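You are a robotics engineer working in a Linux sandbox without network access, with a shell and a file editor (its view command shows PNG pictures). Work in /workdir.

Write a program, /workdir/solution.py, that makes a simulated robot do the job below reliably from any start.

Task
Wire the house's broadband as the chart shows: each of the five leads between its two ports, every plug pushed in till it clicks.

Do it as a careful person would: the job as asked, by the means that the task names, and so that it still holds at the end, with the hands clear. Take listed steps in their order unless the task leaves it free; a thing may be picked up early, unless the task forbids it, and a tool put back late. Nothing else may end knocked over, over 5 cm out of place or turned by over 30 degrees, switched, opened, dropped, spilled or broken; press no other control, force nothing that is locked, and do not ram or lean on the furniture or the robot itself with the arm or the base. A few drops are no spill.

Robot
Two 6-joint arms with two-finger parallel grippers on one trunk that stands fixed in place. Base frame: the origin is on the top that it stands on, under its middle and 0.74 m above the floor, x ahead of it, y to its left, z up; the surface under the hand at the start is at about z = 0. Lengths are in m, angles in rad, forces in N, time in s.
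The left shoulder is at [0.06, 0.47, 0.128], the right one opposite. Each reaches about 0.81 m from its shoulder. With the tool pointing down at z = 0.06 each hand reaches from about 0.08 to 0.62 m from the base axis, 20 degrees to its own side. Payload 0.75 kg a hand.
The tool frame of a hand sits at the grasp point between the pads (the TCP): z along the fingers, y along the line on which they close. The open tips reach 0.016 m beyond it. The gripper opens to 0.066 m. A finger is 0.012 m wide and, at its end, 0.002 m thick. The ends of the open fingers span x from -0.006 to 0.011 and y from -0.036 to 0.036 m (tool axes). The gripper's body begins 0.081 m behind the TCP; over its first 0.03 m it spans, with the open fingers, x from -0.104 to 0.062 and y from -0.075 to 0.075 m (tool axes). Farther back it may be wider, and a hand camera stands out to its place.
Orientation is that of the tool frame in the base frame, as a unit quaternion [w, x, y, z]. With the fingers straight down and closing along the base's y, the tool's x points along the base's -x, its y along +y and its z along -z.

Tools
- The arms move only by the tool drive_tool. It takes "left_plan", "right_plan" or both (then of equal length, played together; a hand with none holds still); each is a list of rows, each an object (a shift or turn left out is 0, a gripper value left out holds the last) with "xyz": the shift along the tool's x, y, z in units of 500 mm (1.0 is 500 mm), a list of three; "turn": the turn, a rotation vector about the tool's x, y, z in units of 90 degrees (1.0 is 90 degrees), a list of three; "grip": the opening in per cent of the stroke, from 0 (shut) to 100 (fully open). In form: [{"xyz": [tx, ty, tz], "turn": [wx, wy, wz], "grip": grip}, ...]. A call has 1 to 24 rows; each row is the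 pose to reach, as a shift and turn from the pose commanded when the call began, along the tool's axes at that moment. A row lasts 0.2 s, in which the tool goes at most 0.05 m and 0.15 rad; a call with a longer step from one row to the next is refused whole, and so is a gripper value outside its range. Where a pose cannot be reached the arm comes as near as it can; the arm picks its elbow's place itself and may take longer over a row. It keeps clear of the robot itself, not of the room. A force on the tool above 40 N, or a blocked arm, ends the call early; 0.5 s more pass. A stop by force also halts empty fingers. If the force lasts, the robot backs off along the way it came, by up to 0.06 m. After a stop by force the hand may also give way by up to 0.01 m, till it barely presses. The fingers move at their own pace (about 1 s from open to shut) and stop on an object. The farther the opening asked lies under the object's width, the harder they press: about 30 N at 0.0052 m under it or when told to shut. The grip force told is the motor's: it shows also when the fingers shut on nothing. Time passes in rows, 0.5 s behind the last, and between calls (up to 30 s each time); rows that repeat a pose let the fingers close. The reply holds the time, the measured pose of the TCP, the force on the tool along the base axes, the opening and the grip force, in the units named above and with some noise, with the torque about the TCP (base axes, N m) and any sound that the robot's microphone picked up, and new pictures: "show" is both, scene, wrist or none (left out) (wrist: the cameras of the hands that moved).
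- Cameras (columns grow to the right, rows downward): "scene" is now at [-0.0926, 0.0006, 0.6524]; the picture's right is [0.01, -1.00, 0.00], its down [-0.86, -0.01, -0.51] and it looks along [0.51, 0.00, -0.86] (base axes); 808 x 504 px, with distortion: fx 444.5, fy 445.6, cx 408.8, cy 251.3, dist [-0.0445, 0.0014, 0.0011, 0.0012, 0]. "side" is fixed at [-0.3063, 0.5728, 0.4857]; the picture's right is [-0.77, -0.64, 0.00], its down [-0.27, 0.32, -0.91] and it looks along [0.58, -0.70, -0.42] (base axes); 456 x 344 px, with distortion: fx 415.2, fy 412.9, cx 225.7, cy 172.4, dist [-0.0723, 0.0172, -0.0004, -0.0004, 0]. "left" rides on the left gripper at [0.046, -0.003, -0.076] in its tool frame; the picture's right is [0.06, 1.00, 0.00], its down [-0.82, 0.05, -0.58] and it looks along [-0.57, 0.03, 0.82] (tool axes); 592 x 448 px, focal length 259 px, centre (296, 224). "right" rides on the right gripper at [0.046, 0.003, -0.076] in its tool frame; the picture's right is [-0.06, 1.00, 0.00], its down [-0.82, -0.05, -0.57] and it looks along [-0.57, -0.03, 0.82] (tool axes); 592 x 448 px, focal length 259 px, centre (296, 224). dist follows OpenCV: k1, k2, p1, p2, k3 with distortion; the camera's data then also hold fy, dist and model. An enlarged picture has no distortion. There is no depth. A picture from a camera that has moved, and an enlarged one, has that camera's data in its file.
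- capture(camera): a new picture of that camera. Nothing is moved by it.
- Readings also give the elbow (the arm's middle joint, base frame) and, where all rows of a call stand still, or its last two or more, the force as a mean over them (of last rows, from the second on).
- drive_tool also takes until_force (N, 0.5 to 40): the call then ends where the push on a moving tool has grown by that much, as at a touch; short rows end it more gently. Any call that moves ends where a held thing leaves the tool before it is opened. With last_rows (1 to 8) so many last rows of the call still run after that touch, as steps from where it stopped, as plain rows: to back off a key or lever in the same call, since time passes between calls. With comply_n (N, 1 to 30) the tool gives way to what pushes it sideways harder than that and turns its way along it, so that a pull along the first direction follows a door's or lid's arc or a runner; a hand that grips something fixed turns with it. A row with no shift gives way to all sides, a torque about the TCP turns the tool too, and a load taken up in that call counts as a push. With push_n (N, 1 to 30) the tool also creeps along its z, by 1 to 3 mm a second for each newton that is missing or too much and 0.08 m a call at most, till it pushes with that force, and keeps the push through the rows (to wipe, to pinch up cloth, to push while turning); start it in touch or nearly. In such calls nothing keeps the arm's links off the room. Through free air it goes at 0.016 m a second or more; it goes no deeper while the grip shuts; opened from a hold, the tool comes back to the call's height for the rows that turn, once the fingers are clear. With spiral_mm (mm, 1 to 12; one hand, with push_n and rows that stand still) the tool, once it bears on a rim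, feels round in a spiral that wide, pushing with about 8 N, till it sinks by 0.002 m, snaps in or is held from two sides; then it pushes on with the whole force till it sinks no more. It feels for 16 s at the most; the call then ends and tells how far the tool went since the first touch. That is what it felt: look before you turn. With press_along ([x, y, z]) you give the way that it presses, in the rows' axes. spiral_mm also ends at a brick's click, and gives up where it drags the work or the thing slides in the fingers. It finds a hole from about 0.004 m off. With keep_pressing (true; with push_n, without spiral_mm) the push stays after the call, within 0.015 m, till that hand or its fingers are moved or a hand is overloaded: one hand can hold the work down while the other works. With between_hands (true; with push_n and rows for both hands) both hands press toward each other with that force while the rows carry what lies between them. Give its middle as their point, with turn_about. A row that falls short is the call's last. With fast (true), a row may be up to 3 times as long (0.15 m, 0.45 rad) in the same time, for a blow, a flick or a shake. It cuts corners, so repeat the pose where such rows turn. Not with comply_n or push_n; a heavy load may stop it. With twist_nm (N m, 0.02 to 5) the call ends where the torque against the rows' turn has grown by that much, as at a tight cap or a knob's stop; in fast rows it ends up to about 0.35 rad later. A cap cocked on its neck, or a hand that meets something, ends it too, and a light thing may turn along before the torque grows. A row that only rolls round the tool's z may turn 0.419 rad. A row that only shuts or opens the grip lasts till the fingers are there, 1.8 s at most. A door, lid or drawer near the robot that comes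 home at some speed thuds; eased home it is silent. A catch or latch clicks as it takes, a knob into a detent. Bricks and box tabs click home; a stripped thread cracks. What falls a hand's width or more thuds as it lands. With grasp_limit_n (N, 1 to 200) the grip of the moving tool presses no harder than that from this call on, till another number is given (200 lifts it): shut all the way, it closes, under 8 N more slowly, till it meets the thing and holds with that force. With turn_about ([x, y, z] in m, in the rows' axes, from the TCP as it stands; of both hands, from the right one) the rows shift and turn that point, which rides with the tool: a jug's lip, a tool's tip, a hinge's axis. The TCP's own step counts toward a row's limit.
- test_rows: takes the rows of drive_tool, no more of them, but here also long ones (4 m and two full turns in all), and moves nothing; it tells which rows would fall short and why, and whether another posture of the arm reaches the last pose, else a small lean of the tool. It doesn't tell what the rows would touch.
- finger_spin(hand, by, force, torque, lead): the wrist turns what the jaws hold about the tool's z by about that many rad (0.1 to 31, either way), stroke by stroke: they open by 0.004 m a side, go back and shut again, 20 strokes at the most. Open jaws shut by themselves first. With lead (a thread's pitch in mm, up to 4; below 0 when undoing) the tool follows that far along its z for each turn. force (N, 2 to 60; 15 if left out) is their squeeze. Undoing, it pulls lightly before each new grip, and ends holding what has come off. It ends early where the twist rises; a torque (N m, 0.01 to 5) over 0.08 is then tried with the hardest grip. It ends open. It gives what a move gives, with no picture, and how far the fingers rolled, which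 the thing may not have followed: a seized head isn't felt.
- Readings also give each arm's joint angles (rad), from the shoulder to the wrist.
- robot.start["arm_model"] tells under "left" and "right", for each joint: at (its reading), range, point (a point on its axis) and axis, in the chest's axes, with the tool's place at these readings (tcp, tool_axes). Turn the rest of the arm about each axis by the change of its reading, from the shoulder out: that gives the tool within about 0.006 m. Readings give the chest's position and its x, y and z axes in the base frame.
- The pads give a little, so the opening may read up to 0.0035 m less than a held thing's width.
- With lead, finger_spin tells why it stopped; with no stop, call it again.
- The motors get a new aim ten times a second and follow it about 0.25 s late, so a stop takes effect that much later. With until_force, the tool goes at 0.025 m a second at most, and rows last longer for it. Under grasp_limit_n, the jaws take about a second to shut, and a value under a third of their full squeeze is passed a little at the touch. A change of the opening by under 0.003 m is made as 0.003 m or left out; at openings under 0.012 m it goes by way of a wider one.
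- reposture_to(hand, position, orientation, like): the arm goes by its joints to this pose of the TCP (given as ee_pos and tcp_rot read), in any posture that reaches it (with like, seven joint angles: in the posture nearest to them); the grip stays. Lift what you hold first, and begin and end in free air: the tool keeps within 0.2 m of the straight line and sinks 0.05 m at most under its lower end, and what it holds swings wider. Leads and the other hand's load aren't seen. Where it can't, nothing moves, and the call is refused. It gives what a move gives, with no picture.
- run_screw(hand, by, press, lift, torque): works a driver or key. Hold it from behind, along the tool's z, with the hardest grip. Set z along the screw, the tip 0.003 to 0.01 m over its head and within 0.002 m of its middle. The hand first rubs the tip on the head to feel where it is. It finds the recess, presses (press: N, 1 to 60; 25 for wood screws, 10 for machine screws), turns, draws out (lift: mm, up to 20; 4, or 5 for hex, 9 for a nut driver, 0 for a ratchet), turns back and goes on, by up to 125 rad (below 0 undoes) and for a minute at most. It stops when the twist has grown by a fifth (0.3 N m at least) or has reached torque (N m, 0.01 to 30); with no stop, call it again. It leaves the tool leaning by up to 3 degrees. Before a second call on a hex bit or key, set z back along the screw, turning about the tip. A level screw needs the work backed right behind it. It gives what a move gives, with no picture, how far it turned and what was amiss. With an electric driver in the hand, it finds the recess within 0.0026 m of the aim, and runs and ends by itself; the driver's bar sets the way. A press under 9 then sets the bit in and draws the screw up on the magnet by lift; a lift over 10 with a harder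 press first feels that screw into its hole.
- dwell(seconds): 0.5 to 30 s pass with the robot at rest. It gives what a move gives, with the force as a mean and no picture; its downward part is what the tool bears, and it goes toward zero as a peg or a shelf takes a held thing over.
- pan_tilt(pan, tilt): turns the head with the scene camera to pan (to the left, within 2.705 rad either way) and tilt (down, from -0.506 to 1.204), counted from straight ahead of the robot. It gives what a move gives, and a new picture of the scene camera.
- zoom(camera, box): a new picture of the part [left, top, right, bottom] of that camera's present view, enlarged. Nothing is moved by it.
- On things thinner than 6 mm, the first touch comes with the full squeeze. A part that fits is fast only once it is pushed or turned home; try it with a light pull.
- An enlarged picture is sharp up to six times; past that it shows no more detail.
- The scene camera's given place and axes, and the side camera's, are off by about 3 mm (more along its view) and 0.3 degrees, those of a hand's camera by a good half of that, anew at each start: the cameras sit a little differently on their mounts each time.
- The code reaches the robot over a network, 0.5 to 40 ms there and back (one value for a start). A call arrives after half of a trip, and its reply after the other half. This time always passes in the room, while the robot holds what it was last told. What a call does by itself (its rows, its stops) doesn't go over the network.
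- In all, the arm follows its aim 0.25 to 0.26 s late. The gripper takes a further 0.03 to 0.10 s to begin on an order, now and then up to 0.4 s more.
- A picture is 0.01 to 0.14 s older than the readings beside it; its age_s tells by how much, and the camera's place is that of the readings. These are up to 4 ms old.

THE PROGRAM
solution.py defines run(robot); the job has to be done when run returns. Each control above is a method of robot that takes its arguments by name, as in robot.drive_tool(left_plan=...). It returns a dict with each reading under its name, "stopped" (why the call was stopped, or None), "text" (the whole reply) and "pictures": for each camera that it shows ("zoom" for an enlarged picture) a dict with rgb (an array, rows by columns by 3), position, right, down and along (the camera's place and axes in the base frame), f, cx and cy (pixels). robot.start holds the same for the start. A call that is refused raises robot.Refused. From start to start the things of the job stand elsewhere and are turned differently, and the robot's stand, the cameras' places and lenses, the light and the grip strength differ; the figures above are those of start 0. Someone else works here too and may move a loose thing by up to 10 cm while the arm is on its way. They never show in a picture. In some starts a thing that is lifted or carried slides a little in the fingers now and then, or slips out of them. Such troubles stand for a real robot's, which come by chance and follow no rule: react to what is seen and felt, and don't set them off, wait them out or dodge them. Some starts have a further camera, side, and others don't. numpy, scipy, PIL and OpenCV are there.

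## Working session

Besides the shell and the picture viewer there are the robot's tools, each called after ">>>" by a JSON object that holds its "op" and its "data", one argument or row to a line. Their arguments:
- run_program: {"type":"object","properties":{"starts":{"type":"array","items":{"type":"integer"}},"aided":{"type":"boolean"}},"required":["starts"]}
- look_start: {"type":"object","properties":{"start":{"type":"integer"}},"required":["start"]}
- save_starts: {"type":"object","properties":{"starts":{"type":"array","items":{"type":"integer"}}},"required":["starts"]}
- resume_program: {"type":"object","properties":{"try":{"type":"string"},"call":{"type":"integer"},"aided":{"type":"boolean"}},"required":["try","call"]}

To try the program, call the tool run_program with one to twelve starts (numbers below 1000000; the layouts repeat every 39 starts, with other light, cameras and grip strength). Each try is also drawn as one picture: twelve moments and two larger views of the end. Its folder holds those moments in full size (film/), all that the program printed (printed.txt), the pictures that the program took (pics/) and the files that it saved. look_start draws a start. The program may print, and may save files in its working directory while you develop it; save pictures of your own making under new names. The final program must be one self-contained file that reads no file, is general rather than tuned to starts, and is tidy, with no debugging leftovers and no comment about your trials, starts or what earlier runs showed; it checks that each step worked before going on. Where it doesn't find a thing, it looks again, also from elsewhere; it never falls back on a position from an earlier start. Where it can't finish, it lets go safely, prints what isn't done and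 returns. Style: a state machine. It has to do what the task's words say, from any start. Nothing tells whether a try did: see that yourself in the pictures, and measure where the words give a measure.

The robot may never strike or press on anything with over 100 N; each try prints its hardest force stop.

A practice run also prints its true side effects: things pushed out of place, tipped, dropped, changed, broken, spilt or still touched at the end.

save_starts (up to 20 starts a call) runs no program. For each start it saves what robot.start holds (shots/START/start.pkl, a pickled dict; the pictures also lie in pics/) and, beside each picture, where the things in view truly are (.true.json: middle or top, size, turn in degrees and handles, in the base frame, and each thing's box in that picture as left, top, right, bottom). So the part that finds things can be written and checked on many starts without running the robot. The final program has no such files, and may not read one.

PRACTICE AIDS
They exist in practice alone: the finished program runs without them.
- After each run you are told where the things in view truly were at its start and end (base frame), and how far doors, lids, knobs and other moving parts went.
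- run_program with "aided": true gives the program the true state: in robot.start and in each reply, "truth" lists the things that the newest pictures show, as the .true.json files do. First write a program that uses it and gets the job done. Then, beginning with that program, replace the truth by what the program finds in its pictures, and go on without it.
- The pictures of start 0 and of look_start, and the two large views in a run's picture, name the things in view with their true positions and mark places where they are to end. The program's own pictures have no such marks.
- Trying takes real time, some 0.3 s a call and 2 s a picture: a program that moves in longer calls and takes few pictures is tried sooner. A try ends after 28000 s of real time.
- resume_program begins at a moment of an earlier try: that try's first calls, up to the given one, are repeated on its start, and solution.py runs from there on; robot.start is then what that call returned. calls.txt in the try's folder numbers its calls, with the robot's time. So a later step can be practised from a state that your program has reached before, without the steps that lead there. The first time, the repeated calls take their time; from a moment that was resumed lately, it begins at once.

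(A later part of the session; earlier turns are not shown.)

```bash
cd /workdir && cat src/f_plan.py src/d_survey.py
```

```text
# ---------------------------------------------------- choosing what to do next

LEANS = np.array([30, 25, 35, 20, 40]) * DEG
CLEAR_BY = 0.052  # how far the hand comes and goes along its fingers, so as to pass the plugs in the ports
HOVER = 0.072     # from how far back along its fingers it first looks at what it is to take
CARRY_HEIGHT = 0.088


def grasp_pose(lean):
    """The tool in a plug's frame, with the finger ends just above the table and behind the boot's front."""
    corners = FINGER_TIP @ tool_turn(lean).T
    return pose((-6.7 * MM - corners[:, 0].max(), 0, -4.8 * MM - corners[:, 2].min()), tool_turn(lean))


def ahead(T, distance):
    return T @ pose((distance, 0, 0))


@dataclass
class Step:
    """One errand: an arm takes a lead and brings its plug to the port, or only to a better place on the table."""
    colour: str
    port: str
    spot: np.ndarray   # what the fingers take: the plug's frame, or a like one on its cord
    behind: float      # how far behind the plug that is
    middle: np.ndarray  # where the middle of the cord lies
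    to_port: bool
    cost: float
    arm: Arm = None
    grasp: np.ndarray = None


class Planner:
    """Weighs the errands that the table offers."""

    def __init__(self, arms, board, chart):
        self.arms, self.board, self.chart = arms, board, chart
        self.table, self.wired, self.tried = None, set(), []

    def next_step(self, table):
        self.table = table
        turns = self.order_costs()
        steps = [step for colour in self.chart for port, plug, course, cost in self.loose_ends(colour)
                 for step in self.steps_for(colour, port, plug, course, cost + turns.get(colour, 0))]
        steps.sort(key=lambda step: step.cost)
        trace("survey", survey=table, steps=steps)
        best = None
        for step in steps:
            if best and step.cost >= best.cost:
                break
            if self.choose_grasp(step):
                step.cost += 0 if step.to_port else self.place_for(step, inv(step.grasp))[0]
                if step.cost < (best.cost if best else np.inf):
                    best = step
        if best:
            self.tried.append((best.port, best.spot[:2, 3].copy()))
        return best

    def on_board(self, points):
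        return move(inv(self.board), points)

    def other_port(self, step):
        return next(name for name in self.chart[step.colour] if name != step.port)

    def loose_plugs(self, colour):
        plugs = [plug.T for plug in self.table.plugs[colour] if plug.score > (0.7 if colour == "grey" else 0.6)]
        plugs = [plug for plug in plugs if self.table.at(self.table.open, move(plug, BOOT.mean(0))) > 0.5]
        return plugs[:len(set(self.chart[colour]) - self.wired)]

    # The order of the leads

    def hindrance(self, first, later):
        """How much a lead, hanging from its two ports, will be in the way of one that is wired after it."""
        left, right = (PORTS[name] for name in self.chart[first])
        half, along = (left - right) / 2, np.linspace(-1, 1, 101)
        loop = np.c_[-0.034 - (0.215 - 0.42 * half) * (1 - np.abs(along) ** (0.24 / half)), right + half * (1 + along)]
        left, right = (PORTS[name] for name in self.chart[later])
        cost = any(right < PORTS[name] < left for name in self.chart[first]) * (0.093 / (left - right)) ** 2
        for plug in self.loose_plugs(later):
            x, y, _ = self.on_board(move(plug, GRASPED))
            cost += np.exp(-(norm(loop - (x, y)).min() / 0.035) ** 2) + 0.3 * (x > np.interp(y, loop[:, 1], loop[:, 0]))
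        return cost

    def order_costs(self):
        """For each lead that is not begun: the cost of beginning it next. Begun ones are to be finished first."""
        waiting = [colour for colour, ports in self.chart.items() if not self.wired & set(ports)]
        pairs = {pair: self.hindrance(*pair) for pair in itertools.permutations(waiting, 2)}
        totals = {order: sum(pairs[pair] for pair in itertools.combinations(order, 2)) for order in itertools.permutations(waiting)}
        return {colour: 22 + 5 * (min(totals[order] for order in totals if order[0] == colour) - min(totals.values()))
                for colour in waiting}

    # Where to take a lead

    def loose_ends(self, colour):
        """For each loose end of a lead: its port, its plug if that shows, the cord's course from it on, and a cost."""
        ports, plugs = self.chart[colour], self.loose_plugs(colour)
        free = [port for port in ports if port not in self.wired]
        ends = [(plug, self.table.follow(colour, plug[:3, 3], yaw_of(plug) + np.pi)) for plug in plugs]
        if len(free) == 1:
            seated = port_pose(self.board, ports[1 - ports.index(free[0])])
            ends.append((None, self.table.follow(colour, seated[:3, 3], yaw_of(seated) + np.pi)[::-1]))
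        elif free and len(plugs) < 2:
            course = ends[0][1] if ends else self.table.whole_course(colour)
            ends += [(None, course[::-1]), (None, course)][:2 - len(plugs)]
        for k, (plug, course) in enumerate(ends):
            if len(free) == 1:
                yield free[0], plug, course, 4 * (plug is None)
            elif len(course) > 8:
                # A lead is best begun with the plug that draws its loop open, which leaves the other one in the clear.
                end = flat_pose(*course[0], 0, heading(course[0] - course[8]))
                rest = ends[1 - k][1][:1] if len(plugs) == 2 else course
                outward = -np.sign((rest.mean(0) - course[0]) @ end[:2, 1])
                port = ports[int(outward < 0)]
                opening = outward * (PORTS[port] - self.on_board(end[:3, 3])[1])
                short = (PORTS[ports[0]] - PORTS[ports[1]] - 0.07) / 2 - opening
                yield port, plug, course, 4 * (plug is None) + np.clip(short, 0, 0.03) / 0.02 + np.clip(-opening, 0, 0.12) / 0.02

    def steps_for(self, colour, port, plug, course, cost):
        others = self.other_leads(colour, True)
        spots = [] if plug is None else [(plug, 0, True, 0), (plug, 0, False, 1.5)]
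        for k in range(9, min(40, len(course) - 4), 2):
            spot = flat_pose(*course[k], CORD_RADIUS, heading(course[k - 1] - course[k + 3]))
            spots.append((spot, k * CORD_STEP, False, 1.5 + (k / 14) ** 2))
        for spot, behind, to_port, more in spots:
            more += 10 * self.crowding(others, spot)
            more += sum(0.5 + 4 * (norm(at - spot[:2, 3]) < 12 * MM) for name, at in self.tried if name == port)
            yield Step(colour, port, spot, behind, course[:43][-1], to_port, cost + more)

    def other_leads(self, colour, lying):
        """A map of the other leads; if lying, the cords that hang high from their ports count for little."""
        low = ((self.table.before - 0.03) / 0.08).clip(0.2, 1) if lying else 1
        return np.max([self.table.maps[other] * (low if self.wired & set(ports) else 1)
                       for other, ports in self.chart.items() if other != colour], 0).astype(np.float32)

    def crowding(self, others, spot, margin=0):
        """About how many cords lie where the fingers would come down on this spot."""
        points = grid(np.arange(-20 - margin, 2 + margin), np.arange(-14 - margin, 15 + margin), [0]) * MM
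        return float(self.table.at(others, move(spot, points)).mean() / 0.2)

    def crossings(self, others, start, end):
        """About how many cords lie across the straight way between two poses."""
        points = np.linspace(start[:3, 3], end[:3, 3], int(norm((end - start)[:2, 3]) / MM) + 1)
        return float(self.table.at(others, points).sum() / 7)

    def hand_is_clear(self, tool):
        """Whether the hand keeps off the board, its boxes and the plugs in them, on its way down to this pose."""
        x, y, z = self.on_board(np.vstack([move(behind_tool(tool, back), HAND) for back in (0, 0.015, 0.03)])).T
        hit = (y > BOARD_ENDS[0]) & (y < BOARD_ENDS[1]) & np.where(z < -0.033, x > -0.023, (x > -0.004) & (z < 0.036))
        for port in self.wired:
            hit |= (x > -0.038) & (np.abs(z) < 0.01) & (np.abs(y - PORTS[port]) < 0.01)
        return not hit.any()

    def port_ease(self, arm, port, grasp):
        seat = port_pose(self.board, port)
        return arm.ease(seat @ grasp, ahead(seat, -0.05) @ grasp)

    def choose_grasp(self, step):
        """Gives the step the arm and the lean that suit it best; tells whether any do."""
        choices = []
        for arm, (rank, lean) in itertools.product(self.arms, enumerate(LEANS)):
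            grasp = grasp_pose(lean)
            tool = step.spot @ grasp
            ease = arm.ease(tool, behind_tool(tool, CLEAR_BY)) if self.hand_is_clear(tool) else 0
            if step.to_port and ease:
                ease = min(ease, self.port_ease(arm, step.port, grasp))
            if ease > 0.3 and arm.ease(behind_tool(tool, HOVER), above(behind_tool(tool, HOVER), 0.04)):
                lever = abs(port_pose(self.board, step.port)[1, 3] - arm.chain.points[0][1])
                choices.append((1 - ease + 0.05 * rank + lever, arm, grasp))
        if choices:
            _, step.arm, step.grasp = min(choices, key=lambda choice: choice[0])
        return bool(choices)

    # Where to lay a lead

    def slack(self, step, point):
        """How much cord is to spare between a lead's wired end and the fingers at this point."""
        other = self.other_port(step)
        used = norm(port_pose(self.board, other)[:3, 3] - point) if other in self.wired else 0
        return LEAD_LENGTH - step.behind - used

    def carry_height(self, step, *tools):
        """The height at which the step's plug hangs free, as far as the arm and the cord allow it over these poses."""
        for height in np.arange(step.behind + 0.04, CARRY_HEIGHT, -0.01):
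            raised = [above(tool, height) for tool in tools]
            if step.arm.ease(*raised) and all(self.slack(step, tool[:3, 3]) > 0.07 for tool in raised):
                return height
        return CARRY_HEIGHT

    def place_for(self, step, held):
        """A clear place for the step's plug, if possible one from where an arm can take it to its port.
        Gives its cost and the tool's pose there; where there is none, the pose where it was taken."""
        other = self.other_port(step)
        outward, tied = np.sign(PORTS[step.port] - PORTS[other]), other in self.wired
        others, now = self.other_leads(step.colour, False), self.on_board(ahead(step.spot, step.behind)[:3, 3])[:2]
        middle, places = self.on_board([*step.middle, 0])[:2], []
        for x, y in grid(-np.arange(0.085, 0.31, 0.015), PORTS[step.port] + np.arange(-0.27, 0.28, 0.015)):
            span = outward * (y - PORTS[other])
            # Once it is let go, the springy cord turns the plug outward by about this angle.
            sprung = min(max(tied * (2.4 * span - 5.2 * x - 0.37), outward * heading((x, y) - middle) - 0.14), 1.2)
            place = self.board @ flat_pose(x, y, LYING_HEIGHT - PORT_HEIGHT, 0.7 * outward * sprung)
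            taken = ahead(place, -step.behind)
            if tied and (span < 0.06 or np.hypot(x, span) > 0.29 or self.slack(step, taken[:3, 3]) < 0.08):
                continue
            cost = 5 * self.crowding(others, ahead(place, 0.005), 12) + norm(now - (x, y)) / 0.2 + abs(y - PORTS[step.port]) / 0.4
            cost += 0.4 * self.crossings(others, step.spot, taken) + 0.8 * self.crossings(others, place, ahead(taken, -0.08))
            cost += sum(norm(at - place[:2, 3]) < 0.03 for name, at in self.tried if name == step.port)
            cost += (not tied) * max(outward * (now[1] - y), 0) / 0.04
            places.append((cost, place, place @ pose(turn=(0, 0, outward * (0.3 * sprung + 0.15)))))
        takers = [(arm, grasp) for arm in self.arms for grasp in map(grasp_pose, LEANS[[0, 3, 4]])
                  if self.port_ease(arm, step.port, grasp) > 0.3]
        makeshift = np.inf, step.spot @ inv(held)
        for cost, *rests in sorted(places, key=lambda entry: entry[0]):
            tool = ahead(rests[0], -step.behind) @ inv(held)
            handy = any(arm.ease(*(pose((0.012, -0.016 * arm.sign, 0)) @ rest @ grasp for rest in rests),
                                 *(behind_tool(rest @ grasp, HOVER + 0.01) for rest in rests)) > 0.35 for arm, grasp in takers)
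            if (handy or makeshift[0] == np.inf) and step.arm.ease(tool, above(tool, CARRY_HEIGHT)) > 0.3:
                if handy:
                    return cost, tool
                makeshift = cost + 12, tool
        return makeshift


# ------------------------------------------------- what the head camera shows

BOARD_FRONT = 0.02                # how far the wooden base stands out before the ports
LEAD_LENGTH, CORD_STEP = 0.45, 0.005
TABLE = (0.04, 0.62, -0.56, 0.56)  # the part of the top that is searched: x from, x to, y from, y to


class Head:
    def __init__(self, robot):
        self.robot, self.view, self.angles = robot, None, None

    def turn(self, pan, tilt):
        if (pan, tilt) != self.angles:
            self.view, self.angles = View(self.robot.pan_tilt(pan=pan, tilt=tilt)["pictures"]["scene"]), (pan, tilt)

    def zoom(self, points):
        """An enlarged picture that holds these points."""
        pixels = self.view.pixels(move(inv(self.view.T), points))
        size = np.array([self.view.width, self.view.height])
        half = size / 2 * np.clip((np.ptp(pixels, axis=0) / size).max(), 1 / 6, 1)
        middle = ((pixels.min(0) + pixels.max(0)) / 2).clip(half, size - half)
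        box = np.r_[middle - half, middle + half].round().astype(int).tolist()
        return View(self.robot.zoom(camera="scene", box=box)["pictures"]["zoom"])


@dataclass
class Plug:
    colour: str
    T: np.ndarray
    score: float


class Survey:
    """The table as some pictures show it: where each lead's colour lies, and the loose plugs."""

    def __init__(self, views, board):
        self.xs, self.ys = np.arange(*TABLE[:2], MM), np.arange(*TABLE[2:], MM)
        self.places = grid(self.xs, self.ys, [LYING_HEIGHT]).reshape(len(self.xs), len(self.ys), 3)
        on_board = move(inv(board), self.places)
        beside = (on_board[..., 1] < BOARD_ENDS[0]) | (on_board[..., 1] > BOARD_ENDS[1])
        self.before = -on_board[..., 0]
        searched, self.open = (self.before > -0.025) | beside, (self.before > BOARD_FRONT) | beside
        margins = []
        for view in views:
            pixels = view.pixels(move(inv(view.T), self.places))
            margins.append(np.minimum(pixels, [view.width - 1, view.height - 1] - pixels).min(2))
        self.source = np.where(searched & (np.max(margins, 0) > 1), np.argmax(margins, 0), -1)
        self.white = np.median(np.concatenate([
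            sample(view.rgb, view.pixels(move(inv(view.T), self.places[self.open & (self.source == k)][::17])))
            for k, view in enumerate(views)]), 0)
        self.tones = [Tones(view, self.white, 0.75) for view in views]
        image = np.zeros(self.places.shape, np.float32)
        for k, tones in enumerate(self.tones):
            image[self.source == k] = tones.at(inv(tones.view.T), self.places[self.source == k])[0]
        self.maps = {colour: likeness(image, colour) for colour in HUES}
        self.maps["grey"] *= 1 - ndimage.maximum_filter(self.maps["blue"], 7)  # a blue cord's rim looks grey
        self.plugs = {colour: self.find_plugs(colour) for colour in HUES}

    def find_plugs(self, colour):
        """The plugs of a colour, the clearest first."""
        thick = blur(self.maps[colour], 3.5)
        peaks = np.argwhere((thick > 0.55) & (thick == ndimage.maximum_filter(thick, 21)) & (self.source >= 0))
        taken, found = [], []
        for i, j in sorted(peaks.tolist(), key=lambda at: (not self.open[at[0], at[1]], -thick[at[0], at[1]])):
            place, tones = self.places[i, j], self.tones[self.source[i, j]]
            if len(taken) == 18 or any(norm(place - other) < 10 * MM for other in taken):
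                continue
            taken.append(place)
            to_camera = inv(tones.view.T)
            poses = [to_camera @ pose(place, (0, 0, yaw)) @ pose(-BOOT.mean(0)) for yaw in np.arange(0, 360, 12) * DEG]
            near = grid(np.arange(-12, 13, 2), np.arange(-12, 13, 2), [0])
            near = near[thick[(i + near[:, 0]).clip(0, len(self.xs) - 1), (j + near[:, 1]).clip(0, len(self.ys) - 1)] > 0.45]
            score, T = best_poses(tones, poses, near * MM @ to_camera[:3, :3].T, colour, 1)[0]
            if score > 0.4:
                poses = [T @ pose(turn=(0, 0, yaw)) for yaw in np.arange(-9, 10, 3) * DEG]
                near = grid(np.arange(-3, 3.1, 0.75), np.arange(-3, 3.1, 0.75), [0])
                score, T = best_poses(tones, poses, near * MM @ to_camera[:3, :3].T, colour, 1)[0]
                found.append(Plug(colour, tones.view.T @ T, score))
        plugs = []
        for plug in sorted(found, key=lambda plug: -plug.score):
            middle = move(plug.T, BOOT.mean(0))
            if plug.score > 0.55 and all(norm(move(other.T, BOOT.mean(0)) - middle) > 12 * MM for other in plugs):
                plugs.append(plug)
        return plugs

    def at(self, image, points):
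        """A map's values at places on the table."""
        return sample(np.asarray(image, np.float32), (points[..., 1::-1] - [self.ys[0], self.xs[0]]) / MM)

    def follow(self, colour, start, way):
        """The course of a cord from a place and heading on, across the gaps where it is hidden."""
        cord, turns = blur(self.maps[colour], 1.2), np.linspace(-0.36, 0.36, 7)
        courses, headings, scores = start[None, None, :2], np.array([way]), np.zeros(1)
        best = (0.0, courses[0])
        for _ in range(int(LEAD_LENGTH / CORD_STEP)):
            headings = (headings[:, None] + turns).ravel()
            ends = np.repeat(courses[:, -1], len(turns), 0) + CORD_STEP * np.c_[np.cos(headings), np.sin(headings)]
            scores = (scores[:, None] - 2 * turns ** 2).ravel() + self.at(cord, ends) - 0.25
            order = np.argsort(-scores)
            cells = np.c_[ends / (2 * MM), headings / 0.15][order].round()
            kept = order[np.sort(np.unique(cells, axis=0, return_index=True)[1])[:200]]
            courses = np.concatenate([courses[kept // len(turns)], ends[kept, None]], 1)
            headings, scores = headings[kept], scores[kept]
            best = max(best, (scores[0], courses[0]), key=lambda entry: entry[0])
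        return best[1]

    def whole_course(self, colour):
        """The course of a cord from end to end, for when neither of its plugs shows."""
        cord = blur(self.maps[colour], 1.2) * self.open
        start = self.places[np.unravel_index(cord.argmax(), cord.shape)]
        part = max((self.follow(colour, start, way) for way in np.arange(0, 360, 45) * DEG), key=len)
        return self.follow(colour, part[-1], heading(part[-min(4, len(part))] - part[-1]))

    def shows_plug(self, colour, T):
        """How much of a boot of this colour shows at a pose: up to 1, and 1 where it is out of sight."""
        points = move(T, grid(np.arange(-22, -5, 2), [-4, 0, 4], [6]) * MM)
        seen = [tones.at(inv(tones.view.T), points) for tones in self.tones]
        return max((likeness(tones, colour).mean() for tones, usable in seen if usable.all()), default=1)
```

```bash
cd /workdir && cat src/a_geom.py src/b_board.py src/d_chart.py
```

```text
import itertools
from contextlib import suppress
from dataclasses import dataclass

import cv2
import numpy as np
from scipy import ndimage
from scipy.optimize import linear_sum_assignment
from scipy.spatial.transform import Rotation

MM = 0.001
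DEG = np.pi / 180


# ------------------------------------------------------------------ geometry

def rot(vector):
    return Rotation.from_rotvec(vector).as_matrix()


def rotvec(matrix):
    return Rotation.from_matrix(matrix).as_rotvec()


def pose(position=(0, 0, 0), turn=(0, 0, 0)):
    """A 4 x 4 pose from a position and a rotation vector or matrix."""
    T = np.eye(4)
    T[:3, :3] = turn if np.ndim(turn) == 2 else rot(turn)
    T[:3, 3] = position
    return T


def flat_pose(x, y, z, yaw):
    return pose((x, y, z), (0, 0, yaw))


def inv(T):
    return pose(-T[:3, :3].T @ T[:3, 3], T[:3, :3].T)


def move(T, points):
    return np.asarray(points) @ T[:3, :3].T + T[:3, 3]


def difference(A, B):
    """Shift and turn that take pose A to pose B, along the axes of A."""
    D = inv(A) @ B
    return np.r_[D[:3, 3], rotvec(D[:3, :3])]


def stepped(T, step):
    return T @ pose(step[:3], step[3:])


def spread_at(T, spread):
    """The covariance of a small step in one frame, given its spreads in a frame that lies at T in it."""
    R = T[:3, :3]
    A = np.block([[R, np.cross(T[:3, 3], R.T).T], [np.zeros((3, 3)), R]]) * spread
    return A @ A.T


def heading(way):
    return np.arctan2(way[1], way[0])


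def yaw_of(T):
    return heading(T[:3, 0])


def unit(v):
    return v / np.maximum(np.linalg.norm(v, axis=-1, keepdims=True), 1e-12)


def norm(v):
    return np.linalg.norm(v, axis=-1)


def grid(*axes):
    return np.stack(np.meshgrid(*axes, indexing="ij"), -1).reshape(-1, len(axes))


def blur(image, sigma):
    return cv2.GaussianBlur(np.asarray(image, np.float32), (0, 0), sigma)


def logs(rgb):
    return np.log(np.asarray(rgb, np.float32) + 5)


class View:
    """A picture without distortion, and the pose that is read for its camera."""

    def __init__(self, picture):
        self.rgb = np.asarray(picture["rgb"], np.float32)[..., :3]
        self.height, self.width = self.rgb.shape[:2]
        self.f = float(picture["f"])
        self.centre = np.array([picture["cx"], picture["cy"]], float) - 0.5
        axes = np.array([picture["right"], picture["down"], picture["along"]], float).T
        self.T = pose(picture["position"], rot(rotvec(axes)))

    def pixels(self, points):
        """Where points, given in the camera's frame, fall in the picture."""
        return self.f * points[..., :2] / np.maximum(points[..., 2:], 1e-3) + self.centre

    def inside(self, pixels, margin=1):
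        u, v = pixels[..., 0], pixels[..., 1]
        return (u >= margin) & (u <= self.width - 1 - margin) & (v >= margin) & (v <= self.height - 1 - margin)


def sample(image, pixels):
    """Bilinear samples of an image at an array of (column, row) places."""
    flat = np.asarray(pixels, np.float32).reshape(-1, 2)
    padded = np.zeros((-(-len(flat) // 1024) * 1024, 2), np.float32)
    padded[:len(flat)] = flat
    out = cv2.remap(image, padded.reshape(-1, 1024, 2), None, cv2.INTER_LINEAR, borderMode=cv2.BORDER_REPLICATE)
    return out.reshape((-1,) + image.shape[2:])[:len(flat)].reshape(pixels.shape[:-1] + image.shape[2:])


# -------------------------------------------------------------- edge fitting

class Edges:
    """Points on a model's edges: place, direction, the side that counts as outward, the step in
    brightness expected that way (0: any change of colour), how far to search at most, and a tag."""

    def __init__(self):
        self.parts = []

    def line(self, start, end, outward, count, step=0, reach=1.0, tag=0):
        start, end = np.array(start, float), np.array(end, float)
        places = start + (end - start) * ((np.arange(count) + 0.5) / count)[:, None]
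        self.parts.append(np.c_[places, np.tile(np.r_[unit(end - start), outward, step, reach, tag], (count, 1))])

    def table(self):
        return np.vstack(self.parts) if self.parts else np.zeros((0, 12))


def find_edges(view, T, table, reach, hidden=None):
    """Looks across each model edge for the picture's edge. Gives the image normals, the places found,
    which points could be looked at and which of them showed an edge."""
    points = move(T, table[:, :3])
    pixels = view.pixels(points)
    along = unit(view.pixels(move(T, table[:, :3] + 1e-4 * table[:, 3:6])) - pixels)
    normal = along[:, ::-1] * [1, -1]
    outward = view.pixels(move(T, table[:, :3] + 1e-4 * table[:, 6:9])) - pixels
    normal *= np.where((normal * outward).sum(1) < 0, -1, 1)[:, None]
    limit = np.maximum(np.minimum(reach, table[:, 10]) * view.f / points[:, 2].clip(0.02), 1.6)
    half = int(min(limit.max(), 40)) + 3
    offsets = np.arange(-half, half + 1.0)
    lines = pixels[:, None] + offsets[:, None] * normal[:, None]
    profile = sum(sample(view.rgb, lines + k * along[:, None]) for k in (-1.2, 0, 1.2)) / 3
    slope = ndimage.gaussian_filter1d(profile, 0.8, axis=1, order=1)
    strength = np.where(table[:, 9:10] == 0, norm(slope) / np.sqrt(3), slope.mean(2) * table[:, 9:10])
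    peak = np.zeros(strength.shape, bool)
    peak[:, 1:-1] = (strength[:, 1:-1] >= strength[:, :-2]) & (strength[:, 1:-1] > strength[:, 2:])
    peak &= (np.abs(offsets) <= limit[:, None]) & (strength > 1.5)
    merit = np.where(peak, np.sqrt(strength.clip(0)) * np.exp(-0.7 * (offsets / limit[:, None]) ** 2), 0)
    best = merit.argmax(1).clip(1, len(offsets) - 2)
    rows = np.arange(len(table))
    a, b, c = (strength[rows, best + k] for k in (-1, 0, 1))
    shift = offsets[best] + (0.5 * (a - c) / np.minimum(a - 2 * b + c, -1e-6)).clip(-1, 1)
    visible = view.inside(pixels, 3) & (points[:, 2] > 0.02)
    if hidden is not None:
        visible &= sample(hidden, pixels) < 0.5
    return normal, pixels + shift[:, None] * normal, visible, visible & (merit[rows, best] > 0)


class Fit:
    """A model's pose in the camera's frame, and how well the picture bears it out."""

    def __init__(self, T, table, visible, agree, information):
        self.T, self.table, self.visible, self.agree, self.information = T, table, visible, agree, information

    def share(self, *tags):
        """The share of the visible edge points, of these tags or of all, that lie on edges."""
        chosen = self.visible & (np.isin(self.table[:, 11], tags) if tags else True)
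        return (self.agree & chosen).sum() / max(chosen.sum(), 6)

    def count(self, *tags):
        return int((self.agree & np.isin(self.table[:, 11], tags)).sum())


def fit_edges(view, T, model, prior, reaches, hidden=None):
    """Moves the pose T (model to camera) till the edges of model(T) lie on the picture's.
    prior is (pose, spread or covariance of its six coordinates); reaches are search widths in m."""
    mean, spread = prior
    belief = np.linalg.inv(spread) if np.ndim(spread) == 2 else np.diag(1 / np.square(spread))
    for reach in reaches:
        table = model(T)
        normal, found, visible, seen = find_edges(view, T, table, reach, hidden)
        tolerance = max(0.4 * reach * view.f / max(T[2, 3], 0.03), 0.7)
        for _ in range(4):
            points = move(T, table[:, :3])
            error = ((found - view.pixels(points)) * normal).sum(1)
            pull = np.c_[normal, -(normal * points[:, :2]).sum(1) / points[:, 2]] * view.f / points[:, 2:]
            pull = pull @ T[:3, :3]
            J = np.c_[pull, np.cross(table[:, :3], pull)]
            weight = seen / (1 + (error / tolerance) ** 2) ** 2 / (2 * tolerance) ** 2
            information = J.T @ (J * weight[:, None])
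            T = stepped(T, np.linalg.solve(information + belief, J.T @ (weight * error) + belief @ difference(T, mean)))
    error = ((found - view.pixels(move(T, table[:, :3]))) * normal).sum(1)
    return Fit(T, table, visible, seen & (np.abs(error) < 1.5 * tolerance), information)


# ------------------------------------------------------------------ the board
# Its frame: origin in the middle of the port LAN 2, x into the ports, y to the left, z up.

PORTS = {"LINE": 181.2 * MM, "WAN": 80 * MM}
PORTS.update({f"LAN {k + 1}": (34 - 34 * k) * MM for k in range(4)})
PORTS.update({f"ROOM {k + 1}": (-165.7 - 42 * k) * MM for k in range(4)})
PORT_Y = np.array(list(PORTS.values()))
FACE_STEP = np.array([-1 if name[1:3] == "AN" else 1 for name in PORTS])  # the router's face is the dark one
PORT_HEIGHT = 0.055
BOARD_ENDS = (-0.345, 0.25)


def port_pose(board, name):
    return board @ pose((0, PORTS[name], 0))


def port_edges(names):
    """The edges of these ports' holes and frames, tagged with the port's number."""
    edges = Edges()
    for number, name in enumerate(PORTS):
        if name not in names:
            continue
        y = PORTS[name]
        for x, w, h, step in ((-0.4 * MM, 6.5 * MM, 4.5 * MM, 1), (0, 11 * MM, 8.5 * MM, FACE_STEP[number])):
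            for s in (-1, 1):
                edges.line((x, y + s * w, -0.85 * h), (x, y + s * w, 0.85 * h), (0, s, 0), 8, step, 3 * MM, number)
                edges.line((x, y - 0.85 * w, s * h), (x, y + 0.85 * w, s * h), (0, 0, s), 10, step, 3 * MM, number)
    return edges.table()


def port_scores(view, poses, table, hidden=None):
    """For each pose of the board (to the camera): how much of these edges the picture shows."""
    middle = poses[len(poses) // 2]
    table = table[view.inside(view.pixels(move(middle, table[:, :3])), -view.width / 3)][1::4]
    if len(table) == 0:
        return np.zeros(len(poses))
    points = (table[:, None, :3] + [[-1.2 * MM], [1.2 * MM]] * table[:, None, 6:9]).astype(np.float32)
    distance = move(middle, table[:, :3])[:, 2].mean()
    grey = logs(blur(view.rgb.mean(2), max(0.6, 0.5 * MM * view.f / distance)))
    scores = []
    for part in np.array_split(poses.astype(np.float32), len(poses) // 2000 + 1):
        pixels = view.pixels(np.einsum("nij,pkj->npki", part[:, :3, :3], points, optimize=True)
                             + part[:, None, None, :3, 3])
        tones, usable = sample(grey, pixels), view.inside(pixels)
        if hidden is not None:
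            usable &= sample(hidden, pixels) < 0.5
        steps = (tones[..., 1] - tones[..., 0]) * table[:, 9]
        scores.append(((steps.clip(-0.3, 0.3) - 0.05) * usable.all(2)).sum(1))
    return np.concatenate(scores)


def shifted(poses, shifts):
    """Each pose moved by each shift."""
    out = np.repeat(np.asarray(poses), len(shifts), 0)
    out[:, :3, 3] += np.tile(shifts, (len(poses), 1))
    return out


def find_board(view):
    """The board's pose from a picture of the head camera, or None."""
    to_camera = inv(view.T)
    xs, ys = np.arange(0.25, 0.65, MM), np.arange(-0.6, 0.6, MM)
    places = np.c_[grid(xs, ys), np.full(len(xs) * len(ys), PORT_HEIGHT)]
    grey = logs(blur(view.rgb.mean(2), 0.7))

    def tone(dy, dz):
        return sample(grey, view.pixels(move(to_camera, places + [0, dy * MM, dz * MM]))).reshape(len(xs), len(ys))

    frame = np.min([tone(9, 0), tone(-9, 0), tone(0, 6.7), tone(0, -6.7)], 0)
    holes = (frame - np.max([tone(3, 0), tone(-3, 0)], 0)).clip(0, 0.4)
    candidates = []
    for yaw in np.arange(-15, 15.1, 0.4) * DEG:
        total = sum(np.roll(holes, (round(np.sin(yaw) * y / MM), -round(np.cos(yaw) * y / MM)), (0, 1)) for y in PORT_Y)
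        i, j = np.unravel_index(total.argmax(), total.shape)
        candidates.append(to_camera @ flat_pose(xs[i], ys[j], PORT_HEIGHT, yaw))
    table = port_edges(PORTS)
    T = candidates[port_scores(view, np.array(candidates), table).argmax()]
    fit = fit_edges(view, T, lambda _: table, (T, [0.01, 0.01, 1e-4, 1e-3, 1e-3, 0.05]), np.array([2.5, 1.5, 1]) * MM)
    found = sum(fit.share(number) > 0.4 for number in range(len(PORTS)))
    return view.T @ fit.T if found >= 9 and fit.share() > 0.6 else None


def sight_ports(view, hidden, camera, board, names, spread):
    """Fits these ports in a picture of a hand's camera. spread tells how far the tool's pose may be off."""
    to_camera, in_tool = inv(camera), camera @ inv(view.T) @ board
    reach = 3 * spread[0]
    across = np.linspace(-reach, reach, 1 + 2 * int(np.ceil(reach / MM)))
    turns = np.arange(-int(spread[5] / DEG), int(spread[5] / DEG) + 1) * 2.5 * DEG
    shifts = grid(across, across, [-reach / 2, 0, reach / 2])
    poses = shifted([to_camera @ pose(turn=(0, 0, turn)) @ in_tool for turn in turns], shifts)
    table = port_edges(names)
    scores = port_scores(view, poses, table, hidden) - 0.5 * (np.tile(norm(shifts), len(turns)) / reach) ** 2
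    prior = to_camera @ in_tool, spread_at(inv(in_tool), spread)
    return fit_edges(view, poses[scores.argmax()], lambda _: table, prior, np.array([2, 1.4, 1, 0.7]) * MM, hidden)


# ------------------------------------------------------------------ the chart

CHART_BEHIND = 0.205  # about how far it stands behind the ports


def outline(ink, width):
    """What some writing looks like, whatever its size."""
    rows, columns = np.nonzero(ink)
    ink = ink[rows.min():rows.max() + 1, columns.min():columns.max() + 1].astype(np.float32)
    small = blur(cv2.resize(ink, (width, 18), interpolation=cv2.INTER_AREA), 1).ravel()
    return unit(small - small.mean())


def text_match(ink, text):
    """How much this writing looks like the text: up to 1."""
    matches = []
    for font in (cv2.FONT_HERSHEY_SIMPLEX, cv2.FONT_HERSHEY_COMPLEX):
        page = cv2.putText(np.zeros((120, 400), np.uint8), text, (20, 90), font, 3, 255, 9)
        matches.append(outline(ink, 13 * len(text)) @ outline(page > 127, 13 * len(text)))
    return max(matches)


def name_matches(ink):
    """How much a label looks like each port's name."""
    columns = np.flatnonzero(ink.any(0))
    widest = np.diff(columns).argmax()
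    spaced = np.diff(columns)[widest] > 0.28 * ink.any(1).sum()
    parts = np.hsplit(ink, [columns[widest] + 1]) if spaced else [ink]
    return [np.mean([text_match(*pair) for pair in zip(parts, name.split())]) if len(parts) == len(name.split()) else 0
            for name in PORTS]


def read_chart(view, board):
    """The two ports of each lead, the left one first, as the chart gives them; None if it can't be read."""
    zs, ys = np.arange(0.36, -0.06, -MM), np.arange(0.45, -0.55, -MM)
    places = grid(zs, ys, [CHART_BEHIND])[:, ::-1]
    sheet = sample(blur(view.rgb, 0.5), view.pixels(move(inv(view.T) @ board, places))).reshape(len(zs), len(ys), 3)
    tones = logs(sheet) - logs(cv2.morphologyEx(blur(sheet, 1.5), cv2.MORPH_CLOSE, np.ones((45, 45), np.uint8)))
    _, marks, boxes, _ = cv2.connectedComponentsWithStats((tones.min(2) < -0.2).astype(np.uint8))
    bars = [k for k, (_, _, w, h, _) in enumerate(boxes) if 100 < w < 220 and 12 < h < w / 3]
    groups = [[k for k in bars if np.abs(boxes[k, [0, 2]] - boxes[first, [0, 2]]).max() < 20] for first in bars]
    bars = max(groups, key=len, default=[])
    if len(bars) != len(HUES):
        return None
    _, letters, sizes, middles = cv2.connectedComponentsWithStats((tones.max(2) < -0.6).astype(np.uint8))
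    hues, labels = [], []
    for bar in bars:
        rows, columns = np.nonzero(marks == bar)
        hues.append(hue_of(np.median(tones[rows, columns][columns < columns.min() + 15], 0)))
        for end, side in ((columns.min(), -1), (columns.max(), 1)):
            level = rows[np.abs(columns - end) < 12].mean()
            away = (middles[:, 0] - end) * side
            word = (away > 0) & (away < 135) & (np.abs(middles[:, 1] - level) < 13) & (np.abs(sizes[:, 3] - 25) < 14)
            if not word.any():
                return None
            labels.append(name_matches(word[letters]))
    match = np.array(labels)
    rows, chosen = linear_sum_assignment(-match)
    trace("chart", match[rows, chosen], match[rows, chosen] - np.sort(match, 1)[:, -2])
    if (match[rows, chosen] < np.maximum(match.max(1) - 0.1, 0.35)).any():
        return None
    names = np.array(list(PORTS))[chosen].reshape(-1, 2).tolist()
    _, colours = linear_sum_assignment(norm(np.array(hues)[:, None] - np.array(list(HUES.values()))))
    return {list(HUES)[colour]: sorted(pair, key=lambda name: -PORTS[name]) for colour, pair in zip(colours, names)}
```

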